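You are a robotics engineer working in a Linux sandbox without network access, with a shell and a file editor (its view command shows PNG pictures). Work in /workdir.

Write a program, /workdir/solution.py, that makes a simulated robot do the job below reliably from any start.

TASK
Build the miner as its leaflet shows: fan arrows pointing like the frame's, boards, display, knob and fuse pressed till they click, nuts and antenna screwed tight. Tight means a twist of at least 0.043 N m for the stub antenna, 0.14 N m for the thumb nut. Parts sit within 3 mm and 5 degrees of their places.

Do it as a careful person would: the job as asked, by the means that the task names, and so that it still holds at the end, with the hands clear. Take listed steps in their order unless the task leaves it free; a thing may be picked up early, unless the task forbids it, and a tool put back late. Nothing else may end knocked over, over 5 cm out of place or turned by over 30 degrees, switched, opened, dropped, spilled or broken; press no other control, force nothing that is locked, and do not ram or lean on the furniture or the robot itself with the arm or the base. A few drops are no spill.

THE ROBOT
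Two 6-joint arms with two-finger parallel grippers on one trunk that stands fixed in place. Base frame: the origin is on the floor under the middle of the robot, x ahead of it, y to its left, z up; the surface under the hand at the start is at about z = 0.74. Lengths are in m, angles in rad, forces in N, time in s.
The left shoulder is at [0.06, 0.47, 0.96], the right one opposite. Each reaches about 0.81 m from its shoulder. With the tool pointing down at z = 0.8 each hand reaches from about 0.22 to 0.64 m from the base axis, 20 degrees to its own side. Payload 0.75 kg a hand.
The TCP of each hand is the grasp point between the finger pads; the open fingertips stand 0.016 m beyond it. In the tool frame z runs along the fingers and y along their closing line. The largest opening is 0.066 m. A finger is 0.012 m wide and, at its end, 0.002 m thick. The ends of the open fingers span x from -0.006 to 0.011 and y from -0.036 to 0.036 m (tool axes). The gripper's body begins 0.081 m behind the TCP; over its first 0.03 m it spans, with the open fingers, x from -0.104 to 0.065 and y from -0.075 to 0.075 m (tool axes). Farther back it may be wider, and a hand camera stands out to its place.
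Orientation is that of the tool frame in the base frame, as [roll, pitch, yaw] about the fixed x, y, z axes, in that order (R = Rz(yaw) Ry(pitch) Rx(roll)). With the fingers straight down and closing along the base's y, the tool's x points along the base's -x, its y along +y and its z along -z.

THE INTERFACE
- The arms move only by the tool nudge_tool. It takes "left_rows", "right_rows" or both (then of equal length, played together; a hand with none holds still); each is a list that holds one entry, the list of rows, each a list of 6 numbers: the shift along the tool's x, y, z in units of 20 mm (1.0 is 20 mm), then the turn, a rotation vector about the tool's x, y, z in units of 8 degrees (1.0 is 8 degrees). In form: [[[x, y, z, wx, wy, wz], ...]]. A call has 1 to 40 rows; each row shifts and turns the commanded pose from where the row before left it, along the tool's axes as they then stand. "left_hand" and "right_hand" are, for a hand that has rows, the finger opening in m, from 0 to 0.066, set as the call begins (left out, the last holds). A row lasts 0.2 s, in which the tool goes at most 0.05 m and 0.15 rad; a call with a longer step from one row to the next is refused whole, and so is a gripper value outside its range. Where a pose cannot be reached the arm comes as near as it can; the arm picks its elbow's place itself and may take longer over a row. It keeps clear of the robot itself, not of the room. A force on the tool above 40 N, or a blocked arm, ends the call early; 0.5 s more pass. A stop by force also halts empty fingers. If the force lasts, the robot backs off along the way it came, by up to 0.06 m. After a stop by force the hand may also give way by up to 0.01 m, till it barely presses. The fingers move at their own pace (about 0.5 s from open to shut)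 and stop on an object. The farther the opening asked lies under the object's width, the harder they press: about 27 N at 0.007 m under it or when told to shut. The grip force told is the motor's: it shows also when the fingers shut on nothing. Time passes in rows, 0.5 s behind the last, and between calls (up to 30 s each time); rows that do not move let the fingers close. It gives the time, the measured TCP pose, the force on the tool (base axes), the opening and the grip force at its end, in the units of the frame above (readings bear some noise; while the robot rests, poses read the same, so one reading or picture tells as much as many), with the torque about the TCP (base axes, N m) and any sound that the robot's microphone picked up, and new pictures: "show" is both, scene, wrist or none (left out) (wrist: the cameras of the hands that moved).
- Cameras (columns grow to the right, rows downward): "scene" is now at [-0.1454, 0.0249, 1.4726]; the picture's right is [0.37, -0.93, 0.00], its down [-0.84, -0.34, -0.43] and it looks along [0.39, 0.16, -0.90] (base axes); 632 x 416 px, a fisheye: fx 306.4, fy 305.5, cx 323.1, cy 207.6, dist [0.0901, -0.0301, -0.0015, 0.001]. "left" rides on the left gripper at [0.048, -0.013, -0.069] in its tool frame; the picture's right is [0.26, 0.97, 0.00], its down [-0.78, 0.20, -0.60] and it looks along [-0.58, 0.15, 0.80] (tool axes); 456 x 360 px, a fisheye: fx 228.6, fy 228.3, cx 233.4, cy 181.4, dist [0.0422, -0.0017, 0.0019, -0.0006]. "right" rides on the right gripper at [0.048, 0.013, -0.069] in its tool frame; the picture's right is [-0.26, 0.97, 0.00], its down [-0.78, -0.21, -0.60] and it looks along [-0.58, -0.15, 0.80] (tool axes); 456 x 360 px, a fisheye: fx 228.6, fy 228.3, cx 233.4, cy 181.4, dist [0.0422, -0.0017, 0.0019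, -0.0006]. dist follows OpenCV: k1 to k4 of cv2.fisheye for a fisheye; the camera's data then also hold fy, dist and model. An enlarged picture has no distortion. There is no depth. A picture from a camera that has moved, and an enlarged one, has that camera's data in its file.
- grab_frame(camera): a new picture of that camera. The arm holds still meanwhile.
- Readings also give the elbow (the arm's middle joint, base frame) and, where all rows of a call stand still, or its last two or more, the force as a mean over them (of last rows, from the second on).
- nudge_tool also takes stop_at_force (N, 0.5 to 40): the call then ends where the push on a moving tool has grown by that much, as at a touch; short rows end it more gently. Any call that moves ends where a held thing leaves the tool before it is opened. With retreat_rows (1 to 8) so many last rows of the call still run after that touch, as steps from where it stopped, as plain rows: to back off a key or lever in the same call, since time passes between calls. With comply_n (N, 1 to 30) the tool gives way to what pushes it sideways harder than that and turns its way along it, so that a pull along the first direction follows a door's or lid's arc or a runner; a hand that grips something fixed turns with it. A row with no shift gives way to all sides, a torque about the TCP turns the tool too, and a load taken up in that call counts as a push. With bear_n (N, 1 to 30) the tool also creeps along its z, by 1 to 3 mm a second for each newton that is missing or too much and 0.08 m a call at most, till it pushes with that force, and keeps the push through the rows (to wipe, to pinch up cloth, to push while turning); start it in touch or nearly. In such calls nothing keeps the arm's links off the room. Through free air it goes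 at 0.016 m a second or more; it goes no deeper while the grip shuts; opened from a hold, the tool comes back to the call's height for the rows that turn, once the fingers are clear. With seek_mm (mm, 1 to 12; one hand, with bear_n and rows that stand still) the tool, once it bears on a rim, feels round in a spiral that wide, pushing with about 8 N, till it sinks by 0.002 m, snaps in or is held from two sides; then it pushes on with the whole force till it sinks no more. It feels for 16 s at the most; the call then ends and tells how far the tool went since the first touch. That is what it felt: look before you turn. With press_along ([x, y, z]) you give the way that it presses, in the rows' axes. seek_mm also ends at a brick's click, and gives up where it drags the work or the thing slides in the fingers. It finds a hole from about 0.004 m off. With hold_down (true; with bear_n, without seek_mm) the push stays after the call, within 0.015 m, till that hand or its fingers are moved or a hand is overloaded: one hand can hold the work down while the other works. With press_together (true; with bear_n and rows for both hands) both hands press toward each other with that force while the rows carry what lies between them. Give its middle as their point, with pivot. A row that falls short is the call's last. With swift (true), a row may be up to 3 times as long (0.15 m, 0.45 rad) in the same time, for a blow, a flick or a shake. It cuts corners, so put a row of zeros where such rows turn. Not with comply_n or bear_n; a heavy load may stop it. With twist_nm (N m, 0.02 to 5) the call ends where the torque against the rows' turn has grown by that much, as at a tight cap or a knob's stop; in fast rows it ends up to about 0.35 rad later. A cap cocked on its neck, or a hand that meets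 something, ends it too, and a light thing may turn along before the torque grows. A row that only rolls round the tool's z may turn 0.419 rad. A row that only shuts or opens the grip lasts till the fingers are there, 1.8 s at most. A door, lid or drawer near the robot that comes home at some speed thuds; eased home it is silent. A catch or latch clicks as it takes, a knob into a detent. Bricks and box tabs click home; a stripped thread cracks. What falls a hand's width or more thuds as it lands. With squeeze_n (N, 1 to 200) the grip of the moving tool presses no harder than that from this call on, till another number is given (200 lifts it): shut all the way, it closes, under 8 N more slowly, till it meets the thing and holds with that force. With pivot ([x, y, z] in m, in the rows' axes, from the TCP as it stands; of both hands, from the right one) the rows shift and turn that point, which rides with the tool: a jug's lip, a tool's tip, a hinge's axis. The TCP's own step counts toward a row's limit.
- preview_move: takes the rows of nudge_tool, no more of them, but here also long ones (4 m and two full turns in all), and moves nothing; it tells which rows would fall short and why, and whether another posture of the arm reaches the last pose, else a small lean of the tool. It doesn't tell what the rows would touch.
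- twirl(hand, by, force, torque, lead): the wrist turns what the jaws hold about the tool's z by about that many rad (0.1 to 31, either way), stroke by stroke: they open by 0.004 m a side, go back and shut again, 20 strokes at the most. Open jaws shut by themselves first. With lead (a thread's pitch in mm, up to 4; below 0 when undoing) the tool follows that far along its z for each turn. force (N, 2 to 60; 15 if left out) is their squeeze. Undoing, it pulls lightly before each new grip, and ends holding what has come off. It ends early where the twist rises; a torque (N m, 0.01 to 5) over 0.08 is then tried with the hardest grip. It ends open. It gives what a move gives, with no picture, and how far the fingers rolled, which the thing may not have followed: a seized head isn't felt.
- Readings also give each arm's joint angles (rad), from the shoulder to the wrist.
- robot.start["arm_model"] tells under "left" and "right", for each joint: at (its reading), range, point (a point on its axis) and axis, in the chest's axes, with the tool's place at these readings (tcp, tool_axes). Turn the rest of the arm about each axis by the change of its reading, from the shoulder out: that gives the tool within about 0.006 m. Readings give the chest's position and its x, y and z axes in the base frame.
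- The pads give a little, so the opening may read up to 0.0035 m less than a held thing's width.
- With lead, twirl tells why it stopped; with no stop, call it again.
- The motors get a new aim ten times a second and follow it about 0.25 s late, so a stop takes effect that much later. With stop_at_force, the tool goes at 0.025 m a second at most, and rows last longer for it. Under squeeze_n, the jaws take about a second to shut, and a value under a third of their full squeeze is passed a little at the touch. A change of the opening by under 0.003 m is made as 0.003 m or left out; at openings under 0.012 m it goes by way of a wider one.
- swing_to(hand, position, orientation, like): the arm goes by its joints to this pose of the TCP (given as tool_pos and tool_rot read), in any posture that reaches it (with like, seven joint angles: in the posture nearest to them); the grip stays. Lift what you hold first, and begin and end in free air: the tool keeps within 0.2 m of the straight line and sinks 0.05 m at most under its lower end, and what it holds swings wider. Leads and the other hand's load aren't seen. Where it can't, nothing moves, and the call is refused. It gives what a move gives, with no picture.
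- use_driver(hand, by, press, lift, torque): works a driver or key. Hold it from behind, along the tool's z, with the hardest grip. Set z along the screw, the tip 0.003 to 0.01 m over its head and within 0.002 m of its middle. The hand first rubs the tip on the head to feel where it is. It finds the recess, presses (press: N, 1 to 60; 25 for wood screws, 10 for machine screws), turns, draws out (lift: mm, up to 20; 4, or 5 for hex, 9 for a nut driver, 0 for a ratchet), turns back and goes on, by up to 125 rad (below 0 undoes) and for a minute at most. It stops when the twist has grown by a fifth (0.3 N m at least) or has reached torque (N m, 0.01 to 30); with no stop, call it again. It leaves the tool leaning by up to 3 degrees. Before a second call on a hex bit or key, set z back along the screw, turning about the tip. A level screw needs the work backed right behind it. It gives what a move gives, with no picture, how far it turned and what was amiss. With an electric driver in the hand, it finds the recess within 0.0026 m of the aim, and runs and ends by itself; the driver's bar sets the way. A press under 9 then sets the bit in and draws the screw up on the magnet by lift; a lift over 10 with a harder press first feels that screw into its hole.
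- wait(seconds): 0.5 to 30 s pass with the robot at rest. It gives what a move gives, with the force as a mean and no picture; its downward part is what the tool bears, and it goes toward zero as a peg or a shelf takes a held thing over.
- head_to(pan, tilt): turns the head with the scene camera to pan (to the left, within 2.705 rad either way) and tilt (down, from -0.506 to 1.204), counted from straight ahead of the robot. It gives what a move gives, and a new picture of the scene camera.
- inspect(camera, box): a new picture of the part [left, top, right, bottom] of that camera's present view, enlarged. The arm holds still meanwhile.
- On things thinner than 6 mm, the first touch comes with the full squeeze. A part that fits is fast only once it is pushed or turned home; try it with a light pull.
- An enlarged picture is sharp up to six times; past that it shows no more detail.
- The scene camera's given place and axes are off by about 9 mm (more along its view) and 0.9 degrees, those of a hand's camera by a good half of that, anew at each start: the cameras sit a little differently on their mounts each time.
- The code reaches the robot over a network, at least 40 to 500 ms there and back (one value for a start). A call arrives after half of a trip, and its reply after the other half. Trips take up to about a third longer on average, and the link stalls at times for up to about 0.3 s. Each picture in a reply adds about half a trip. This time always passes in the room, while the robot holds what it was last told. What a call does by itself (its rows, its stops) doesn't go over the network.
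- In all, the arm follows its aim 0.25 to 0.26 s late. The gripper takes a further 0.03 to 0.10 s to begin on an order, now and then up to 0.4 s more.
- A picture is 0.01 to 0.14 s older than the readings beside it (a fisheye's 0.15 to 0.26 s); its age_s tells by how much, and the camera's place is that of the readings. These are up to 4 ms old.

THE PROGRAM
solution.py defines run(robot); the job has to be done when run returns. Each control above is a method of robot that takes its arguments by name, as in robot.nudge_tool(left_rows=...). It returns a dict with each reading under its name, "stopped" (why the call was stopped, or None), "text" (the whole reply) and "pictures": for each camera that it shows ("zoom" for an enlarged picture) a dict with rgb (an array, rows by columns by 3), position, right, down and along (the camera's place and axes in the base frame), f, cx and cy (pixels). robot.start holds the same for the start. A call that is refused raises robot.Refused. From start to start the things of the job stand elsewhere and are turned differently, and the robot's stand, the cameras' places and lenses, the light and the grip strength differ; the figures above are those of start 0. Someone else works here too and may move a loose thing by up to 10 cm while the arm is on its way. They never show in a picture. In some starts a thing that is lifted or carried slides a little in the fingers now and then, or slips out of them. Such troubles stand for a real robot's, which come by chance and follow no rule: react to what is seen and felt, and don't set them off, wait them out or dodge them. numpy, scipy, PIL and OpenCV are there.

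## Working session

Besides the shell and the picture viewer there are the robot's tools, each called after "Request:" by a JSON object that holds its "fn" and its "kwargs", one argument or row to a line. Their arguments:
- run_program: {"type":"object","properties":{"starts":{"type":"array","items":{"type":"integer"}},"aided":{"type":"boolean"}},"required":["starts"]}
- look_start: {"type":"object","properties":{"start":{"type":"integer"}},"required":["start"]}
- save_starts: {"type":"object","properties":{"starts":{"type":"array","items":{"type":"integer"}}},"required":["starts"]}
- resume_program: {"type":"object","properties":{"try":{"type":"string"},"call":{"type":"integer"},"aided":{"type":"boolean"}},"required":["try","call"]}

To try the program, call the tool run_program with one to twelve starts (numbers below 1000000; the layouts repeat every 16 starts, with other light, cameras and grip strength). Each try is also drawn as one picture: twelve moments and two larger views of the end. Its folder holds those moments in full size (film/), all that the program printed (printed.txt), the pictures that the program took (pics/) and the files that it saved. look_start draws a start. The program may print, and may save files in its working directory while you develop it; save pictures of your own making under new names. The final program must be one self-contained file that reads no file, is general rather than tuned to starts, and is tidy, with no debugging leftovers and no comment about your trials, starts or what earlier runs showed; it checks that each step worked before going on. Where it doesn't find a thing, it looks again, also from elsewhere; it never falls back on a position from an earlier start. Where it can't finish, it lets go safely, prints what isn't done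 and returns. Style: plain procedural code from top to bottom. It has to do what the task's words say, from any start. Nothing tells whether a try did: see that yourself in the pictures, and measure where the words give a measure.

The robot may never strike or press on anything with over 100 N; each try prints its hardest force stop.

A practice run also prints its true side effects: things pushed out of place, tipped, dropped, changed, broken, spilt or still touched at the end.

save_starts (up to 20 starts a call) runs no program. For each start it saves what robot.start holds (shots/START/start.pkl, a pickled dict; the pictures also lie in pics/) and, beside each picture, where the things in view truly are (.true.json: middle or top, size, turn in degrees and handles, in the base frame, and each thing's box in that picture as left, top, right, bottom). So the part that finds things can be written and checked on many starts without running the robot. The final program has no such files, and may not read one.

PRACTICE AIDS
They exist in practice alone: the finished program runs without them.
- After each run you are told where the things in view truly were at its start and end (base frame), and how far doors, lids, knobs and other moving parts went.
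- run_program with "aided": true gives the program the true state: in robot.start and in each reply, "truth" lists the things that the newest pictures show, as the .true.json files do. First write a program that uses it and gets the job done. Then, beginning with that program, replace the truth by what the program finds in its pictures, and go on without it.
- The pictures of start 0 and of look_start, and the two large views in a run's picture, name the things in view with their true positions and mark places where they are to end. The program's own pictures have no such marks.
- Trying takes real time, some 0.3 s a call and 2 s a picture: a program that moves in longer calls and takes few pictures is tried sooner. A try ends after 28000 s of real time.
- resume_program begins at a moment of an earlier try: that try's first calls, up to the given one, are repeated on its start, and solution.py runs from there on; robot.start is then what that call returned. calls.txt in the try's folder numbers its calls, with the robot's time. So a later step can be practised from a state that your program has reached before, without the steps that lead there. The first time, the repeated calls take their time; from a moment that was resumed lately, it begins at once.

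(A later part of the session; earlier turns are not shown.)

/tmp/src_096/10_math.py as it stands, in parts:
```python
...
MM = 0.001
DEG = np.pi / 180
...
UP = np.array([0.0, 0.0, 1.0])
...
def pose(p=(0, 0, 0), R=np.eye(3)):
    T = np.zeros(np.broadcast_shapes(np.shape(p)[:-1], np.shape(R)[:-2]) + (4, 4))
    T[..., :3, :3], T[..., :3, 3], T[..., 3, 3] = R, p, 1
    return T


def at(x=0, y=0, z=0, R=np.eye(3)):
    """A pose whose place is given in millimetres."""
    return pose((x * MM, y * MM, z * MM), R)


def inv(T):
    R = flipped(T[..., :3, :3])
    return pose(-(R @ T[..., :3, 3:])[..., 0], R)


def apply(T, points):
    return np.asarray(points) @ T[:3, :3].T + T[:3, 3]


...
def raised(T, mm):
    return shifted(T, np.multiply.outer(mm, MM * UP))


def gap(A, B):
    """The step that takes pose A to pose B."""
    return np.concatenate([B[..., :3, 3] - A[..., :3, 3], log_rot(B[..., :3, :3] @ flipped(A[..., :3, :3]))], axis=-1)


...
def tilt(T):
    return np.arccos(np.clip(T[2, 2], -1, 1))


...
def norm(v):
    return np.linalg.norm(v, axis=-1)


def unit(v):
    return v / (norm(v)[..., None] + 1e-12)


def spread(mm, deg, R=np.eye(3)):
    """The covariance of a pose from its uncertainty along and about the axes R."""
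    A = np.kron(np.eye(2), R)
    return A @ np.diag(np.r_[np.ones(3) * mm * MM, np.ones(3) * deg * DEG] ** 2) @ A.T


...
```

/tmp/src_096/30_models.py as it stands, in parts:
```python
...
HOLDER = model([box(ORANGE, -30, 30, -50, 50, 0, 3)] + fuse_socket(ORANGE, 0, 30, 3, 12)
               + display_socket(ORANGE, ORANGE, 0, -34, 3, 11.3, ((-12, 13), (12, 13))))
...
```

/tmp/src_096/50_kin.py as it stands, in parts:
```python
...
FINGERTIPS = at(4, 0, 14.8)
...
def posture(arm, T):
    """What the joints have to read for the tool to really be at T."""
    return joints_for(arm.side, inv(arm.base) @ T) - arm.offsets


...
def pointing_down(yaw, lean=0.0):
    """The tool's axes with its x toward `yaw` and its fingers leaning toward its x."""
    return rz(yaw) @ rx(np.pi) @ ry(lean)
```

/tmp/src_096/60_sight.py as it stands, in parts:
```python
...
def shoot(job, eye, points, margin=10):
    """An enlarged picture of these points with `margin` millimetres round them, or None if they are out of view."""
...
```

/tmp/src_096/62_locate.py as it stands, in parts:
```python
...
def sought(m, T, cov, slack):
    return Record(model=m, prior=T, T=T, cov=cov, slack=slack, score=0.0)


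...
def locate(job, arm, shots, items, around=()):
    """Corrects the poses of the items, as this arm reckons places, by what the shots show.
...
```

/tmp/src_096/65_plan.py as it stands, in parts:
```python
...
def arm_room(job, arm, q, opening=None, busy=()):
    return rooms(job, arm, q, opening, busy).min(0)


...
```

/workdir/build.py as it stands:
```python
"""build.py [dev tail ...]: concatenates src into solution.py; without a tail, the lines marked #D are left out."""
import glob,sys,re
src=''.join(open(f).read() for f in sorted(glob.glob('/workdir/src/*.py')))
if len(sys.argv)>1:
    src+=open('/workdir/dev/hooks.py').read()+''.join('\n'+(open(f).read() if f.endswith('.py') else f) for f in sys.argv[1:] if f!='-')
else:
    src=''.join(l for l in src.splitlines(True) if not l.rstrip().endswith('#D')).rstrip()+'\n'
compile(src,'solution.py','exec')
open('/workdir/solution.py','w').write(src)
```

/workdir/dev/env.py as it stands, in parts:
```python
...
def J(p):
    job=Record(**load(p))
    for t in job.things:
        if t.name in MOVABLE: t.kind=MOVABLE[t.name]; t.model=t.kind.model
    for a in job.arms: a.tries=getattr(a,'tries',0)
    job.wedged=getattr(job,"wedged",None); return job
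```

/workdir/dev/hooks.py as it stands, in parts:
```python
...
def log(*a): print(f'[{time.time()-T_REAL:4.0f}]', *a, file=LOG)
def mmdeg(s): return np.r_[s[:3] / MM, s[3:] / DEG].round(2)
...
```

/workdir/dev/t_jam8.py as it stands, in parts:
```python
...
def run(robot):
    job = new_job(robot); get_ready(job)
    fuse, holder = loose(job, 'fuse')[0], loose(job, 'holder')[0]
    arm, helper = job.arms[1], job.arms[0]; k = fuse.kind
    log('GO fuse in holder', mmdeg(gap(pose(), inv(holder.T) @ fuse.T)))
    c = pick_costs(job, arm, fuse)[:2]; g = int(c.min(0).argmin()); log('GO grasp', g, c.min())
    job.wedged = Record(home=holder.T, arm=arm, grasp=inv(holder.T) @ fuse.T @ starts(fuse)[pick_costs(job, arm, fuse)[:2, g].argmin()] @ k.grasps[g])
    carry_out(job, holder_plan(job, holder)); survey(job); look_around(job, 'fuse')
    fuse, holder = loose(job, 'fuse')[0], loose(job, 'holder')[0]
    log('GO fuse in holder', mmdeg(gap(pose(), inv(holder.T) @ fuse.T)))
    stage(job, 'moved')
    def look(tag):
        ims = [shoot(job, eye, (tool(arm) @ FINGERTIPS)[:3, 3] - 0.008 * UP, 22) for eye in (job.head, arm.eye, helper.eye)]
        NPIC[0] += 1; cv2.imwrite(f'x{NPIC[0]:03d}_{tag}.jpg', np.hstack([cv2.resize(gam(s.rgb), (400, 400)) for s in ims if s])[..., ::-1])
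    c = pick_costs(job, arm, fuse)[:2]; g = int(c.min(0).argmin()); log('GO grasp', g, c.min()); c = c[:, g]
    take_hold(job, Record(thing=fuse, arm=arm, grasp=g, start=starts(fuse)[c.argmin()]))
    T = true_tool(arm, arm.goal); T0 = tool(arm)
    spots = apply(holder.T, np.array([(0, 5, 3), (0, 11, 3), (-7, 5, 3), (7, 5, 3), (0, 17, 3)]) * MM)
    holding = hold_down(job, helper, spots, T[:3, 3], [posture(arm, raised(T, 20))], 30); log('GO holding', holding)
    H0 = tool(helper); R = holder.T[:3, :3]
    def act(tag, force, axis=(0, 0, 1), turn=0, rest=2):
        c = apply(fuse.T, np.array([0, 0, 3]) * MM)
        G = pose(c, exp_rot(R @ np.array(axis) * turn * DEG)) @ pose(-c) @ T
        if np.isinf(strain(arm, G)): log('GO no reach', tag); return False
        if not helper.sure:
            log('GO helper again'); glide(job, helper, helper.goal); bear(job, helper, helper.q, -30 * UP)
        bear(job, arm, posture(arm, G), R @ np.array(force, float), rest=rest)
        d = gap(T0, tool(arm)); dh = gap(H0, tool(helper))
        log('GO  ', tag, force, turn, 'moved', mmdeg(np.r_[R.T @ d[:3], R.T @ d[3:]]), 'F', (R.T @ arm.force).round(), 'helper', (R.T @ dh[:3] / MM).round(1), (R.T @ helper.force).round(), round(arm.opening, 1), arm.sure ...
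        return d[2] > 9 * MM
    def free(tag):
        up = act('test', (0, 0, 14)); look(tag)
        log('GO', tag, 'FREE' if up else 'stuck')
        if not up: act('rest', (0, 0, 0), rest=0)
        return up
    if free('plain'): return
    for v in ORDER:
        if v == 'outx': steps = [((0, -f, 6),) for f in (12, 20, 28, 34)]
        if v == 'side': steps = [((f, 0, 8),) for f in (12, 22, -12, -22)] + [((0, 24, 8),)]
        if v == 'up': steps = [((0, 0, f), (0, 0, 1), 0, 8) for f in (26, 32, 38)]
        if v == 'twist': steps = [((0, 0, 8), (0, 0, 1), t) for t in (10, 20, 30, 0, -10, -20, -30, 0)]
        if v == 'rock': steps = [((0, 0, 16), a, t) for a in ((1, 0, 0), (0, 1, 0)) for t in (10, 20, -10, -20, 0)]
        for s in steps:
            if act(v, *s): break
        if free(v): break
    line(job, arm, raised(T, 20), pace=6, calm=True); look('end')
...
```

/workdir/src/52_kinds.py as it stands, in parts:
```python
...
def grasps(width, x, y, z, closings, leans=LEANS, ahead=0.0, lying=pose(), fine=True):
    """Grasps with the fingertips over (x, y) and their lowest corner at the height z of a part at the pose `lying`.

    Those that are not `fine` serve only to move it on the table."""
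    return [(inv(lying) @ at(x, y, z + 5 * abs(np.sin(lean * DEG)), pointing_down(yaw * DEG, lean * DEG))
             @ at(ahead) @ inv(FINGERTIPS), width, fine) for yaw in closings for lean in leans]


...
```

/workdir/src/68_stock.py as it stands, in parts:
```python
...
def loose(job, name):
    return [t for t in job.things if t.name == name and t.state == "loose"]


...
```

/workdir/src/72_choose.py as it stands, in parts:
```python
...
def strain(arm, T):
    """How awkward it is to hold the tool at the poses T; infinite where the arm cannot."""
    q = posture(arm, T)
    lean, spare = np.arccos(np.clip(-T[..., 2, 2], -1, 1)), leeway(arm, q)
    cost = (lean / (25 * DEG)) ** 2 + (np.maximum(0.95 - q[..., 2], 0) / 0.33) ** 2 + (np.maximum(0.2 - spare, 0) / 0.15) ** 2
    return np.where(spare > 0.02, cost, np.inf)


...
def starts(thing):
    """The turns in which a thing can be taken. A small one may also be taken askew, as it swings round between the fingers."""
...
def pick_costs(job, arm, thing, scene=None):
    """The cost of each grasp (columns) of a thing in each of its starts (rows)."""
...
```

```bash
cd /workdir; cat dev/env.py | head -30; ls runs/100_start12/cp*; cat > /tmp/t9.py <<'EOF'
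exec(open('dev/env.py').read())
for s in (12, 60):
    job = J(f'100_start{s}/cp_*moved*')
    fuse, holder = loose(job, 'fuse')[0], loose(job, 'holder')[0]
    arm, helper = job.arms[1], job.arms[0]; k = fuse.kind
    c = pick_costs(job, arm, fuse)[:2]
    spots = apply(holder.T, np.array([(0, 5, 3), (0, 11, 3), (-7, 5, 3), (7, 5, 3), (0, 17, 3)]) * MM)
    for st, g in zip(*np.nonzero(np.isfinite(c))):
        T = fuse.T @ starts(fuse)[st] @ k.grasps[g]
        centre = T[:3, 3]; busy = [posture(arm, raised(T, 20))]; arm.q = posture(arm, T); arm.goal = arm.q
        n, yaw, lean = (a.ravel() for a in np.meshgrid(range(len(spots)), np.arange(0, 360, 20) * DEG, np.arange(-45, 46, 15) * DEG))
        P = pose(spots[n] + 5 * MM * np.abs(np.sin(lean))[:, None] * UP, pointing_down(yaw, lean)) @ inv(FINGERTIPS)
        cost = np.maximum(strain(helper, P), strain(helper, raised(P, 30)))
        away = norm((P @ at(z=-120))[:, :2, 3] - centre[:2])
        ok = np.isfinite(cost) & (away > 0.125)
        room = arm_room(job, helper, posture(helper, raised(P[ok], 10)), 0, busy).max() if ok.any() else -1
        print(s, st, g, round(c[st, g], 1), k.widths[g], T[:3, 2].round(2), ok.sum(), round(room / MM, 1))
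EOF
OMP_NUM_THREADS=1 timeout 500 python3 /tmp/t9.py 2>&1 | tail -50
```

```text
import sys,glob,pickle,time,numpy as np,cv2
exec(''.join(l for f in sorted(glob.glob('/workdir/src/*.py')) for l in open(f) if not l.rstrip().endswith('#D')))
np.set_printoptions(precision=2, suppress=True, linewidth=200)
def mmdeg(s): return np.r_[s[:3] / MM, s[3:] / DEG].round(2)
def load(p): return pickle.load(open(glob.glob('/workdir/runs/'+p)[0],'rb'))
def old_panorama(L, F=1500.):
    d=glob.glob(f'/workdir/runs/00[67]_start{L}')[0]; ps=[pickle.load(open(d+f'/t{i}.pkl','rb'))['pictures']['zoom'] for i in range(8)]
    lo=np.min([(-p['cx']*F/p['f'],-p['cy']*F/p['f']) for p in ps],0); hi=np.max([((631-p['cx'])*F/p['f'],(631-p['cy'])*F/p['f']) for p in ps],0)
    size=(hi-lo).astype(int); out=np.zeros((size[1],size[0],3),np.uint8)
    for p in ps:
        s=F/p['f']; M=np.array([[s,0,-p['cx']*s-lo[0]],[0,s,-p['cy']*s-lo[1]]])
        cv2.warpAffine(p['rgb'],M,tuple(map(int,size)),out,cv2.INTER_LINEAR,cv2.BORDER_TRANSPARENT)
    return make_shot(dict(rgb=out,f=F,cx=-lo[0],cy=-lo[1]),camera_pose(ps[0])),ps
def J(p):
    job=Record(**load(p))
    for t in job.things:
        if t.name in MOVABLE: t.kind=MOVABLE[t.name]; t.model=t.kind.model
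    for a in job.arms: a.tries=getattr(a,'tries',0)
    job.wedged=getattr(job,"wedged",None); return job
runs/100_start12/cp_0076_ready.pkl
runs/100_start12/cp_0103_moved.pkl
12 0 0 20.0 5.0 [-0. -0. -1.] 25 -82.6
12 0 1 20.2 5.0 [-0.17  0.01 -0.98] 28 -81.5
12 0 2 20.2 5.0 [ 0.17 -0.01 -0.98] 24 -78.0
12 0 3 20.6 5.0 [-0.34  0.02 -0.94] 28 -76.1
12 0 5 20.0 19.1 [-0. -0. -1.] 33 -54.9
12 0 6 20.2 19.1 [-0.01 -0.17 -0.98] 29 -72.2
12 0 7 20.2 19.1 [ 0.01  0.17 -0.98] 37 -26.9
12 0 8 20.6 19.1 [-0.02 -0.34 -0.94] 28 -96.3
12 0 9 20.9 19.1 [ 0.02  0.34 -0.94] 40 2.8
12 0 16 27.2 19.1 [-0.05 -0.87 -0.5 ] 12 -148.7
12 0 18 24.5 19.1 [-0.04 -0.79 -0.62] 12 -134.8
12 0 20 23.1 19.1 [-0.04 -0.69 -0.72] 16 -131.9
12 0 30 23.1 19.1 [-0.04 -0.69 -0.72] 7 -149.1
12 1 0 20.0 5.0 [-0. -0. -1.] 31 -81.0
12 1 1 20.2 5.0 [ 0.17 -0.01 -0.98] 29 -81.2
12 1 2 20.2 5.0 [-0.17  0.01 -0.98] 32 -66.2
12 1 3 20.6 5.0 [ 0.34 -0.02 -0.94] 28 -69.4
12 1 4 20.6 5.0 [-0.34  0.02 -0.94] 34 -57.2
12 1 5 20.0 19.1 [-0. -0. -1.] 22 -95.7
12 1 6 20.2 19.1 [ 0.01  0.17 -0.98] 28 -48.6
12 1 7 20.2 19.1 [-0.01 -0.17 -0.98] 22 -122.0
12 1 8 20.8 19.1 [ 0.02  0.34 -0.94] 28 -3.4
12 1 9 20.6 19.1 [-0.02 -0.34 -0.94] 17 -118.0
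60 0 0 20.0 5.0 [-0. -0. -1.] 26 -79.4
60 0 1 20.2 5.0 [-0.17  0.   -0.98] 27 -78.9
60 0 2 20.2 5.0 [ 0.17 -0.01 -0.98] 24 -72.5
60 0 3 20.6 5.0 [-0.34  0.01 -0.94] 28 -78.6
60 0 5 20.0 19.1 [-0. -0. -1.] 33 -54.5
60 0 6 20.2 19.1 [-0.01 -0.18 -0.98] 29 -75.5
60 0 7 20.2 19.1 [ 0.    0.17 -0.99] 37 -25.1
60 0 8 20.6 19.1 [-0.01 -0.34 -0.94] 28 -98.0
60 0 9 20.8 19.1 [ 0.01  0.34 -0.94] 42 3.3
60 0 18 24.5 19.1 [-0.03 -0.79 -0.61] 14 -136.4
60 0 20 23.1 19.1 [-0.02 -0.7  -0.72] 16 -128.9
60 0 30 23.1 19.1 [-0.02 -0.7  -0.72] 7 -148.0
60 1 0 20.0 5.0 [-0. -0. -1.] 31 -79.0
60 1 1 20.2 5.0 [ 0.17 -0.01 -0.98] 28 -81.3
60 1 2 20.2 5.0 [-0.17  0.   -0.98] 33 -72.7
60 1 3 20.6 5.0 [ 0.34 -0.01 -0.94] 28 -67.4
60 1 4 20.6 5.0 [-0.34  0.01 -0.94] 35 -55.1
60 1 5 20.0 19.1 [-0. -0. -1.] 23 -96.1
60 1 6 20.2 19.1 [ 0.    0.17 -0.99] 28 -48.8
60 1 7 20.2 19.1 [-0.01 -0.18 -0.98] 22 -122.6
60 1 8 20.7 19.1 [ 0.01  0.34 -0.94] 29 -2.4
60 1 9 20.6 19.1 [-0.01 -0.34 -0.94] 18 -121.1
```

```bash
cd /workdir; python3 - <<'EOF'
s=open('dev/t_jam8.py').read()
s=s.replace("    c = pick_costs(job, arm, fuse)[:2]; g = int(c.min(0).argmin()); log('GO grasp', g, c.min())\n","    g = 0\n")
s=s.replace("    c = pick_costs(job, arm, fuse)[:2]; g = int(c.min(0).argmin()); log('GO grasp', g, c.min()); c = c[:, g]\n",
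"""    c = pick_costs(job, arm, fuse)[:2]
    G = (fuse.T @ starts(fuse)[:2])[:, None] @ k.grasps
    inward = G[..., :2, 2] @ unit((holder.T - fuse.T)[:2, 3])
    c = c - 30 * inward + 50 * (k.widths < 12) + 50 * ~k.fine
    g = int(c.min(0).argmin()); log('GO grasp', g, c.min()); c = c[:, g]
""")
s=s.replace("[(0, 5, 3), (0, 11, 3), (-7, 5, 3), (7, 5, 3), (0, 17, 3)]","[(0, 11, 3), (0, 17, 3), (0, 30, 12), (0, 43, 3)]")
s=s.replace("; log('GO holding', holding)\n","; log('GO holding', holding)\n    if not holding: return\n")
s=s.replace("    def free(tag):\n        up = act('test', (0, 0, 14)); look(tag)","    def free(tag):\n        up = act('test', (0, 0, 14)); look(tag)\n        item = sought(HOLDER, holder.T, spread((4, 4, 4), (8, 4, 4)), 14); locate(job, arm, [s for s in [shoot(job, eye, apply(holder.T, HOLDER.outline), 30) for eye in (job.head, arm.eye, helper.eye)] if s], [item]); log('GO holder', mmdeg(gap(pose(), inv(holder.T) @ item.T)), item.score)\n        up = up and item.score > 0.4 and tilt(item.T) < 3 * DEG and abs(item.T[2, 3] - holder.T[2, 3]) < 3 * MM")
s=s.replace("            if act(v, *s): break\n","            act(v, *s)\n")
open('dev/t_jam8.py','w').write(s)
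EOF
python3 build.py dev/t_jam8.py
```

```text
(no output)
```

Request:
{"fn": "run_program", "kwargs": {
  "starts": [12,44,60],
  "aided": true
}}

```text
start 12: the program ran to its end; ended at 262 s after 113 calls; force stops 0; side effects: mn fuse is still touched; picture: runs/102_start12/film.png
truly, at the start (base frame, m): miner frame middle [0.533, 0.154, 0.786], turned 178.0 degrees; case fan middle [0.367, 0.487, 0.77], turned 79.0 degrees; case fan middle [0.473, 0.401, 0.77], turned -98.0 degrees; fan guard middle [0.487, 0.285, 0.78], turned -90.0 degrees; fan guard middle [0.515, 0.285, 0.78], turned -90.0 degrees; copper bus bar middle [0.55, 0.016, 0.744], turned -123.0 degrees; copper bus bar middle [0.452, -0.25, 0.744], turned 61.0 degrees; side panel middle [0.543, 0.285, 0.784], turned -90.0 degrees; side panel middle [0.571, 0.285, 0.784], turned -90.0 degrees; top deck middle [0.477, -0.047, 0.758], turned -151.0 degrees; hash board middle [0.265, 0.138, 0.78], turned -102.0 degrees; hash board middle [0.3, 0.131, 0.78], turned -102.0 degrees; hash board middle [0.335, 0.123, 0.78], turned -102.0 degrees; thumb nut middle [0.421, 0.087, 0.746], turned -90.0 degrees; control board middle [0.561, -0.173, 0.751], turned -175.0 degrees; stub antenna middle [0.652, -0.246, 0.768], turned -85.0 degrees
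truly, at the end (base frame, m): miner frame middle [0.533, 0.154, 0.786], turned 178.0 degrees; case fan middle [0.367, 0.487, 0.77], turned 79.0 degrees; case fan middle [0.473, 0.401, 0.77], turned -98.0 degrees; fan guard middle [0.487, 0.285, 0.78], turned -90.0 degrees; fan guard middle [0.515, 0.285, 0.78], turned -90.0 degrees; copper bus bar middle [0.452, -0.25, 0.744], turned 61.0 degrees; side panel middle [0.543, 0.285, 0.784], turned -90.0 degrees; side panel middle [0.571, 0.285, 0.784], turned -90.0 degrees; top deck middle [0.477, -0.047, 0.758], turned -151.0 degrees; hash board middle [0.265, 0.138, 0.78], turned -102.0 degrees; hash board middle [0.3, 0.131, 0.78], turned -102.0 degrees; hash board middle [0.335, 0.123, 0.78], turned -102.0 degrees; thumb nut middle [0.421, 0.087, 0.746], turned -90.0 degrees; control board middle [0.561, -0.173, 0.751], turned -175.0 degrees; display module middle [0.575, -0.346, 0.744], turned -55.0 degrees; fuse middle [0.296, -0.16, 0.755], turned 179.0 degrees

start 44: the program ran to its end; ended at 256 s after 114 calls; force stops 0; side effects: mn fuse is still touched; picture: runs/102_start44/film.png
truly, at the start (base frame, m): miner frame middle [0.533, 0.154, 0.786], turned 178.0 degrees; case fan middle [0.367, 0.487, 0.77], turned 79.0 degrees; case fan middle [0.473, 0.401, 0.77], turned -98.0 degrees; fan guard middle [0.487, 0.285, 0.78], turned -90.0 degrees; fan guard middle [0.515, 0.285, 0.78], turned -90.0 degrees; copper bus bar middle [0.55, 0.016, 0.744], turned -123.0 degrees; copper bus bar middle [0.452, -0.25, 0.744], turned 61.0 degrees; side panel middle [0.543, 0.285, 0.784], turned -90.0 degrees; side panel middle [0.571, 0.285, 0.784], turned -90.0 degrees; top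 deck middle [0.477, -0.047, 0.758], turned -151.0 degrees; hash board middle [0.265, 0.138, 0.78], turned -102.0 degrees; hash board middle [0.3, 0.131, 0.78], turned -102.0 degrees; hash board middle [0.335, 0.123, 0.78], turned -102.0 degrees; thumb nut middle [0.421, 0.087, 0.746], turned -90.0 degrees; thumb nut middle [0.449, -0.351, 0.746], turned -104.0 degrees; control board middle [0.561, -0.173, 0.751], turned -175.0 degrees
truly, at the end (base frame, m): miner frame middle [0.533, 0.154, 0.786], turned 178.0 degrees; case fan middle [0.367, 0.487, 0.77], turned 79.0 degrees; case fan middle [0.473, 0.401, 0.77], turned -98.0 degrees; fan guard middle [0.487, 0.285, 0.78], turned -90.0 degrees; fan guard middle [0.515, 0.285, 0.78], turned -90.0 degrees; copper bus bar middle [0.55, 0.016, 0.744], turned -123.0 degrees; copper bus bar middle [0.452, -0.25, 0.744], turned 61.0 degrees; side panel middle [0.543, 0.285, 0.784], turned -90.0 degrees; side panel middle [0.571, 0.285, 0.784], turned -90.0 degrees; top deck middle [0.477, -0.047, 0.758], turned -151.0 degrees; hash board middle [0.265, 0.138, 0.78], turned -102.0 degrees; hash board middle [0.3, 0.131, 0.78], turned -102.0 degrees; hash board middle [0.335, 0.123, 0.78], turned -102.0 degrees; thumb nut middle [0.421, 0.087, 0.746], turned -90.0 degrees; control board middle [0.561, -0.173, 0.751], turned -175.0 degrees; fuse middle [0.277, -0.15, 0.755], turned 149.0 degrees

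start 60: the program ran to its end; ended at 258 s after 113 calls; force stops 0; side effects: mn fuse is still touched; picture: runs/102_start60/film.png
truly, at the start (base frame, m): miner frame middle [0.533, 0.154, 0.786], turned 178.0 degrees; case fan middle [0.367, 0.487, 0.77], turned 79.0 degrees; case fan middle [0.473, 0.401, 0.77], turned -98.0 degrees; fan guard middle [0.487, 0.285, 0.78], turned -90.0 degrees; fan guard middle [0.515, 0.285, 0.78], turned -90.0 degrees; copper bus bar middle [0.55, 0.016, 0.744], turned -123.0 degrees; copper bus bar middle [0.452, -0.25, 0.744], turned 61.0 degrees; side panel middle [0.543, 0.285, 0.784], turned -90.0 degrees; side panel middle [0.571, 0.285, 0.784], turned -90.0 degrees; top deck middle [0.477, -0.047, 0.758], turned -151.0 degrees; hash board middle [0.265, 0.138, 0.78], turned -102.0 degrees; hash board middle [0.3, 0.131, 0.78], turned -102.0 degrees; hash board middle [0.335, 0.123, 0.78], turned -102.0 degrees; thumb nut middle [0.421, 0.087, 0.746], turned -90.0 degrees; thumb nut middle [0.449, -0.351, 0.746], turned -104.0 degrees; control board middle [0.561, -0.173, 0.751], turned -175.0 degrees
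truly, at the end (base frame, m): miner frame middle [0.533, 0.154, 0.786], turned 178.0 degrees; case fan middle [0.367, 0.487, 0.77], turned 79.0 degrees; case fan middle [0.473, 0.401, 0.77], turned -98.0 degrees; fan guard middle [0.487, 0.285, 0.78], turned -90.0 degrees; fan guard middle [0.515, 0.285, 0.78], turned -90.0 degrees; copper bus bar middle [0.55, 0.016, 0.744], turned -123.0 degrees; copper bus bar middle [0.452, -0.25, 0.744], turned 61.0 degrees; side panel middle [0.543, 0.285, 0.784], turned -90.0 degrees; side panel middle [0.571, 0.285, 0.784], turned -90.0 degrees; top deck middle [0.477, -0.047, 0.758], turned -151.0 degrees; hash board middle [0.265, 0.138, 0.78], turned -102.0 degrees; hash board middle [0.3, 0.131, 0.78], turned -102.0 degrees; hash board middle [0.335, 0.123, 0.78], turned -102.0 degrees; thumb nut middle [0.421, 0.087, 0.746], turned -90.0 degrees; thumb nut middle [0.449, -0.351, 0.746], turned -104.0 degrees; control board middle [0.561, -0.173, 0.751], turned -175.0 degrees
```

```bash
cd /workdir; for s in 12 44 60; do echo == $s; grep -h "GO\|TROUBLE\|gripped\|HELPER\|hold down" runs/102_start$s/log.txt | cut -c1-160; done; sed -n '/^def ferry_plan/,/^def holder_plan/p' src/72_choose.py
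```

```text
== 12
[  99] GO fuse in holder [  0.2  -35.78   5.96  -0.1    0.    -3.26]
[ 105]   gripped holder 9.0 of 9.2 32.8 [-0.45 -0.27 -0.01  0.05  0.03  0.35]
[ 125] GO fuse in holder [ -0.04 -35.21   5.97   0.     0.05 178.45]
[ 125] GO grasp 8 10.536296173298474
[ 129]   gripped fuse 18.1 of 19.1 33.1 [ 0.57  0.68  0.25  0.03  0.25 -0.44]
[ 129]   hold down [  0.49  79.2  -26.53] [-0.35 -0.61 -0.71] 8.766762257094477 0
[ 131]   NO HELPER
[ 131] GO holding False
== 44
[  99] GO fuse in holder [  0.26 -35.71   5.94  -0.17   0.02  -3.07]
[ 105]   gripped holder 8.9 of 9.2 33.0 [ 1.43 -0.08 -0.17  0.07 -0.05  0.08]
[ 122] GO fuse in holder [ -2.08 -35.74   6.01   0.18  -0.     0.98]
[ 122] GO grasp 6 14.87880875520656
[ 126]   gripped fuse 18.0 of 19.1 32.9 [-0.21  0.79 -0.01 -0.12  0.12 -0.12]
[ 127]   NO HELPER
[ 127] GO holding False
== 60
[  94] GO fuse in holder [  0.05 -35.66   5.96  -0.07   0.01  -3.02]
[  99]   gripped holder 8.8 of 9.2 27.7 [-0.85 -0.65  0.22  0.03  0.12  0.34]
[ 118] GO fuse in holder [  0.2  -35.16   5.98  -0.03   0.01  -1.71]
[ 118] GO grasp 8 10.474009488992325
[ 122]   gripped fuse 18.2 of 19.1 28.1 [ 0.4   0.56  0.13  0.13  0.02 -0.1 ]
[ 123]   hold down [  0.94  78.01 -26.95] [-0.35 -0.61 -0.71] 8.765378437051904 0
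[ 124]   NO HELPER
[ 124] GO holding False
def ferry_plan(job, thing, spots, later, reserved=()):
    """The easiest way to set a thing down on one of the spots; later(spots, scene) is what each will cost afterwards."""
    scene = obstacles(job, [thing]) + list(reserved)
    room, on_deck = footprint_room(table_map(scene), thing.model, spots), spots[:, 2, 3] > DECK_TOP - 5 * MM
    awkward = np.where(on_deck, 7, crowding(room)) + 2 * norm(spots[:, :2, 3] - thing.T[:2, 3])
    spots, awkward = spots[on_deck | (room > 14 * MM)], awkward[on_deck | (room > 14 * MM)]
    picks = [(arm, pick_costs(job, arm, thing)) for arm in job.arms]
    picks = [(arm, costs) for arm, costs in picks if np.isfinite(costs).any() and len(spots)]
    options, extra = [], later(spots, None) + awkward if picks else 0
    for arm, costs in picks:
        both = costs.min(0) + spot_costs(arm, thing, spots, None, np.isfinite(costs.min(0)))
        options += [(least, n, arm, costs) for n, least in enumerate(both.min(1) + extra)]
    best = NO_PLAN
    for count, (least, n, arm, costs) in enumerate(sorted(options, key=lambda o: o[0])):
        if least >= best.cost - 0.3 or count > (3000 if best is NO_PLAN else 150):
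            break
        cost = costs.min(0) + spot_costs(arm, thing, spots[n:n + 1], scene, np.isfinite(costs.min(0)))[0] + awkward[n]
        cost += later(spots[n:n + 1], scene) if cost.min() < best.cost else 0
        if cost.min() < best.cost:
            g = cost.argmin()
            best = Record(thing=thing, arm=arm, grasp=g, start=starts(thing)[costs[:, g].argmin()], cost=cost[g],
                          action=set_down, spot=spots[n])
    return best


def resting_spots(rest):
    return table_spots(np.arange(0.25, 0.58, 0.025), np.arange(-0.45, 0.46, 0.03), 12) @ rest


def staging_spots(job, k):
    """Where a part may wait for a new grasp: on the table, or, if it is small, on one of two bare places of the deck."""
    small = (k.model.high - k.model.low)[:2].max() < 21 * MM
    on_deck = [deck.T @ at(x, y, 2, rz(np.arange(24) * 15 * DEG)) @ k.rests[0]
               for deck in fitted(job, "deck") if small for x, y in ((-58, -6), (50, 8))]
    return np.concatenate([resting_spots(k.rests[0]), *on_deck])


def some_turns(k):
    return k.turns[::max(len(k.turns) // 6, 1)]


def onward_costs(job, thing, seats):
    """Tells what it costs to take a thing from a spot onward, given the cost of each grasp there for each arm."""
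    return lambda spots, scene: np.min([(spot_costs(arm, thing, spots @ turned, scene, np.isfinite(seat)) + 1.5 * seat).min(1)
                                        for arm, seat in zip(job.arms, seats) for turned in some_turns(thing.kind)], axis=0)


def aside_plan(job, thing, reserved=()):
    """The easiest way to put a thing where it is handy and in nobody's way.

    If it cannot be set upright, it is laid so that the next grasp can bring it nearer to that, or at least is easy."""
    k = thing.kind
    plans = [ferry_plan(job, thing, resting_spots(rest), onward_costs(job, thing, (0, 0)), reserved) for rest in k.rests]
    for n, spots in enumerate(map(resting_spots, k.falls if cheapest(plans) is NO_PLAN else ())):
        then, righting = Record(**{**vars(thing), "kind": with_pinches(job, k.name, spots[0], [])}), [30 * len(k.rests)] * 2
        for step, rest in enumerate(k.rests and k.rests + k.falls[:min(n, 1)]):
            righting = np.minimum(righting, np.transpose([spot_costs(arm, then, resting_spots(rest)).min(0) + 15 * step for arm in job.arms]))
        plans.append(ferry_plan(job, thing, spots, onward_costs(job, then, np.transpose(righting)), reserved))
    return cheapest(plans)


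def passing_room(mover, hold, width, still, its_hold, its_width):
    """The room that a hand has, on its way to or from a hold on a part, beside the other hand that holds the part."""
    body = [(hand_model(still.side, round(its_width)), its_hold)]
    ways = ((width, 0), (least_opening(width + 5), 0), (least_opening(width + 5), 12), (least_opening(width + 5), 28))
    return min((distances(apply(hold @ at(z=-back), dots), body) - extra).min()
               for dots, extra, back in [(*hand_dots(mover.side, round(opening)), back) for opening, back in ways])


def meeting_costs(arm, T, back):
    """The cost of each tool pose in mid air, to which the hand has to come from its own side and from `back` behind it."""
    cost, facing = np.full(len(T), np.inf), (arm.side * T[:, 1, 2] < -0.1) & (T[:, 2, 2] < 0.2)
    cost[facing] = np.maximum(strain(arm, T[facing]), strain(arm, T[facing] @ at(z=-back)))
    return cost


def handover_plan(job, thing, giver):
    """The easiest way for a hand to pass a thing to the other one, so that this holds it as its seat needs."""
    k, taker, scene = thing.kind, other(job, giver), obstacles(job, [thing])
    picks, seats = pick_costs(job, giver, thing), seat_options(job, taker, thing).min((0, 1))
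    places = np.array(np.meshgrid((0.36, 0.46), (-0.12, 0, 0.12), (0.92, 1.0, 1.08))).reshape(3, -1).T
    meetings = pose(np.repeat(places, 1500, axis=0), Rotation.random(1500 * len(places), random_state=0).as_matrix())
    risk = 10 * (meetings[:, 2, 3] - 0.92) + crowding(footprint_room(table_map(scene), KNOB, meetings)) / 2
    meetings = meetings @ pose(-k.model.middle)
    gives = [(g, meeting_costs(giver, meetings @ k.grasps[g], 40) + picks[:, g].min() + risk)
             for g in np.flatnonzero(np.isfinite(picks.min(0)))]
    takes = [(h, turned, meeting_costs(taker, meetings @ turned @ k.grasps[h], clearance(thing) + 30) + 1.5 * seats[h])
             for h in np.flatnonzero(np.isfinite(seats)) for turned in k.turns if gives]
    best = NO_PLAN
    for (g, give), (h, turned, take) in sorted(product(gives, takes), key=lambda pair: (pair[0][-1] + pair[1][-1]).min()):
        if (give + take).min() >= best.cost:
            break
        holds = (giver, k.grasps[g], k.widths[g]), (taker, turned @ k.grasps[h], k.widths[h])
        room = min(passing_room(*holds[0], *holds[1]), passing_room(*holds[1], *holds[0]))
        order = np.argsort(give + take)[:30 * (room > 1.5 * MM)]
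        cost = (give + take)[order] + (max(12 * MM - room, 0) / (3 * MM)) ** 2
        if len(order) and cost[0] < best.cost:
            cost[np.any([hand_room(arm, meetings[order] @ hold, 66, scene) < 25 * MM for arm, hold, _ in holds], axis=0)] = np.inf
            if cost.min() < best.cost:
                best = Record(thing=thing, arm=giver, grasp=g, start=starts(thing)[picks[:, g].argmin()], cost=cost.min(),
                              action=hand_over, meeting=meetings[order[cost.argmin()]], turned=turned, next_grasp=h)
                best.room = room  #D
    return best


def shove_plan(job, thing):
    """The easiest way to push a thing over the table, with shut fingers, to where there is more room round it."""
    scene, dots, best = obstacles(job, [thing]), apply(thing.T, thing.kind.dots), NO_PLAN
    table, later = table_map(scene), onward_costs(job, thing, (0, 0))
    yaw, lean = (a.ravel() for a in np.meshgrid(np.arange(0, 360, 15) * DEG, np.array(LEANS) * DEG))
    for way in rz(np.arange(0, 360, 15) * DEG)[:, :, 0]:
        steps = np.arange(0, 71, 10)[:, None] * MM * way
        room = footprint_room(table, thing.model, shifted(thing.T, steps))
        if room.min() < min(room[0] - 2 * MM, 10 * MM):
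            continue
        behind = dots.mean(0) + (((dots - dots.mean(0)) @ way).min() - 10 * MM) * way
        T = raised(pose((*behind[:2], TABLE), pointing_down(yaw, lean)), 1 + 5 * np.abs(np.sin(lean))) @ inv(FINGERTIPS)
        outcome = min(later(shifted(thing.T, steps[-2:-1]), scene)[0], 12) + 3 * crowding(room[-2])
        for arm in job.arms:
            cost = outcome + np.max([strain(arm, at_once) for at_once in (raised(T, 40), T, shifted(T, steps[-1]))], axis=0)
            for i in np.argsort(cost)[:np.sum(cost < best.cost)]:
                down = hand_room(arm, raised(T[i], np.array([2, 12, 25, 40])), 0, obstacles(job)).min()
                if down > 2 * MM and hand_room(arm, raised(shifted(T[i], steps), 2), 0, scene).min() > 2 * MM:
                    best = Record(thing=thing, arm=arm, cost=cost[i], action=shove, behind=T[i], shift=steps[-1])
                    break
    return best


def holder_plan(job, holder):
```

```bash
cd /workdir; sed -n 72,76p src/52_kinds.py; sed -n 1,30p src/52_kinds.py; sed -n 122,136p src/30_models.py; grep -n "def display_socket" -A6 src/30_models.py; ls -d runs/*_start{12,28,44,60,76,92,108,124,140,156} 2>/dev/null | tr '\n' ' '; for d in runs/091_start140 runs/097_start156; do grep -h "PLAN.*fuse\|gripped fuse\|holder stays" $d/log.txt | head -6 | cut -c1-170; done
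```

```text
    kind("fuse", FUSE, grasps(5, 0, 0, 10.5, (0,), LEANS[:5]) + grasps(19.1, 0, 0, 10.5, (90,), LEANS[:5])
         + grasps(19.1, 0, -0.5, 0.9, ALONG_X, lying=FUSE_FLAT) + grasps(18.7, 0, 3, 0.7, ALONG_Y, lying=FUSE_FLAT, fine=False),
         2, "deck", [at(59, -22, 5.5)], 6.5, ((-7, 0, 0), (7, 0, 0)), rests=(FUSE_FLAT,), push=30,
         blocks=[("xy", -9.55, 9.55, -2.5, 2.5, 6.4, 18.7)]))}
MOVABLE = {**KINDS, "holder": kind("holder", HOLDER, grasps(9.2, 0, 30, 5, ALONG_Y, LEANS[:7]) + grasps(23.2, 0, 30, 5, ALONG_X, LEANS[:7]))}
# ---------------------------------------------------------------- how each part is held and where it belongs

LEANS = (0, -10, 10, -20, 20, -30, 30, -38, 38, -46, 46)


def grasps(width, x, y, z, closings, leans=LEANS, ahead=0.0, lying=pose(), fine=True):
    """Grasps with the fingertips over (x, y) and their lowest corner at the height z of a part at the pose `lying`.

    Those that are not `fine` serve only to move it on the table."""
    return [(inv(lying) @ at(x, y, z + 5 * abs(np.sin(lean * DEG)), pointing_down(yaw * DEG, lean * DEG))
             @ at(ahead) @ inv(FINGERTIPS), width, fine) for yaw in closings for lean in leans]


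def kind(name, m, holds, turns=1, base=None, seats=(), depth=0, pins=((0, 0, 0),), drop=0, rests=(pose(),), falls=(),
         blocks=(), push=0, twist=0, run=0, pitch=0.8, looks=None):
    """A sort of part, which looks the same after each of `turns` even turns and is set down at the poses `rests`.

    It goes to the `seats` on its `base`, where its `pins` enter `depth` millimetres higher up. There it is let go
    `drop` millimetres short, or it needs a push or a twist. If it falls, it may come to lie at the poses `falls`;
    it is then taken by one of its `blocks`, which are boxes with the axes along which the fingers can shut on them."""
    poses, widths, fine = map(np.array, zip(*holds))
    return Record(name=name, model=m, looks=looks or m, size=norm(m.high - m.low) / MM, dots=dotted(m, 6), grasps=poses,
                  widths=widths, fine=fine, extra=2.0 * ~fine, off_table={}, base=base, seats=np.array(seats),
                  turns=at(R=rz(np.arange(turns) * 2 * np.pi / turns)), depth=depth, pins=np.array(pins) * MM, drop=drop,
                  rests=rests, falls=falls, blocks=blocks, push=push, twist=twist, run=run, pitch=pitch)


def on_side(y, z, angle=90):
    return at(0, y, z, rx(angle * DEG))

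def rack_model(length, width, height, slots):
    """A plate with two slotted posts for each (place, half length, half thickness) of `slots`."""
    solids = [box(PLATE, -length, length, -width, width, 0, 4)]
    for y, reach, half in slots:
        for a in BOTH:
            solids.append(box(ORANGE, a * reach, a * (reach + 3.1), y - half - 3, y + half + 3, 4, height))
            solids += [box(ORANGE, a * (reach - 4.2), a * reach, y + b * half, y + b * (half + 3), 4, height) for b in BOTH]
    return model(solids)


PANEL_RACK = rack_model(68, 58, 24, [(-42, 33.4, 1.6), (-14, 33.4, 1.6), (14, 60.9, 1.8), (42, 60.9, 1.8)])
BOARD_RACK = rack_model(59.4, 52, 28, [(y, 52.3, 1.2) for y in (-36, 0, 36)])
HOLDER = model([box(ORANGE, -30, 30, -50, 50, 0, 3)] + fuse_socket(ORANGE, 0, 30, 3, 12)
               + display_socket(ORANGE, ORANGE, 0, -34, 3, 11.3, ((-12, 13), (12, 13))))

93:def display_socket(colour, post_colour, x, y, z0, z1, posts):
94-    return (socket(colour, x, y, z0, z1, (8.2, 3), (6.5, 1.25), 0.85)
95-            + [lathe(post_colour, x + u, y + v, [(z0, 2), (z1, 2)]) for u, v in posts])
96-
97-
98-def deck_model():
99-    solids = [prism(SILVER, rounded(85, 45, 3), 0, 2), box(BLACK, -33.8, 33.8, 26.2, 33.8, 20, 27.9, 0.75),
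runs/007_start12 runs/063_start28 runs/064_start44 runs/068_start60 runs/073_start124 runs/074_start124 runs/075_start124 runs/076_start124 runs/077_start124 runs/078_start124 runs/079_start124 runs/080_start124 runs/081_start124 runs/082_start124 runs/083_start124 runs/084_start124 runs/085_start124 runs/086_start124 runs/087_start124 runs/088_start124 runs/089_start124 runs/090_start12 runs/090_start28 runs/090_start44 runs/090_start60 runs/091_start140 runs/097_start156 runs/098_start156 runs/099_start156 runs/099_start28 runs/099_start44 runs/100_start12 runs/100_start28 runs/100_start44 runs/100_start60 runs/101_start12 runs/101_start44 runs/101_start60 runs/102_start12 runs/102_start44 runs/102_start60 [1454] PLAN fit_part fuse right {'grasp': np.int64(30)} cost 7.7 [ 0.39 -0.32] []
[1459]   gripped fuse 18.1 of 19.1 29.6 [ 0.2   0.77 -0.57  0.14  0.11 -0.15]
[1462]   holder stays/rises [np.float64(0.6690221905140799), np.float64(0.0)]
[1425] PLAN fit_part fuse right {'grasp': np.int64(30)} cost 7.7 [ 0.38 -0.32] []
[1430]   gripped fuse 18.0 of 19.1 33.5 [ 0.02  0.46 -0.45 -0.33 -0.2  -0.1 ]
[1432]   holder stays/rises [np.float64(0.0), np.float64(0.6215008217748195)]
[1443] PLAN fit_part fuse right {'grasp': np.int64(30)} cost 11.1 [ 0.39 -0.32] []
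[1448]   gripped fuse 18.0 of 19.1 33.3 [-0.43  0.83 -0.64  0.28 -0.2  -0.13]
[1450]   holder stays/rises [np.float64(0.0), np.float64(0.6221224590663793)]
```

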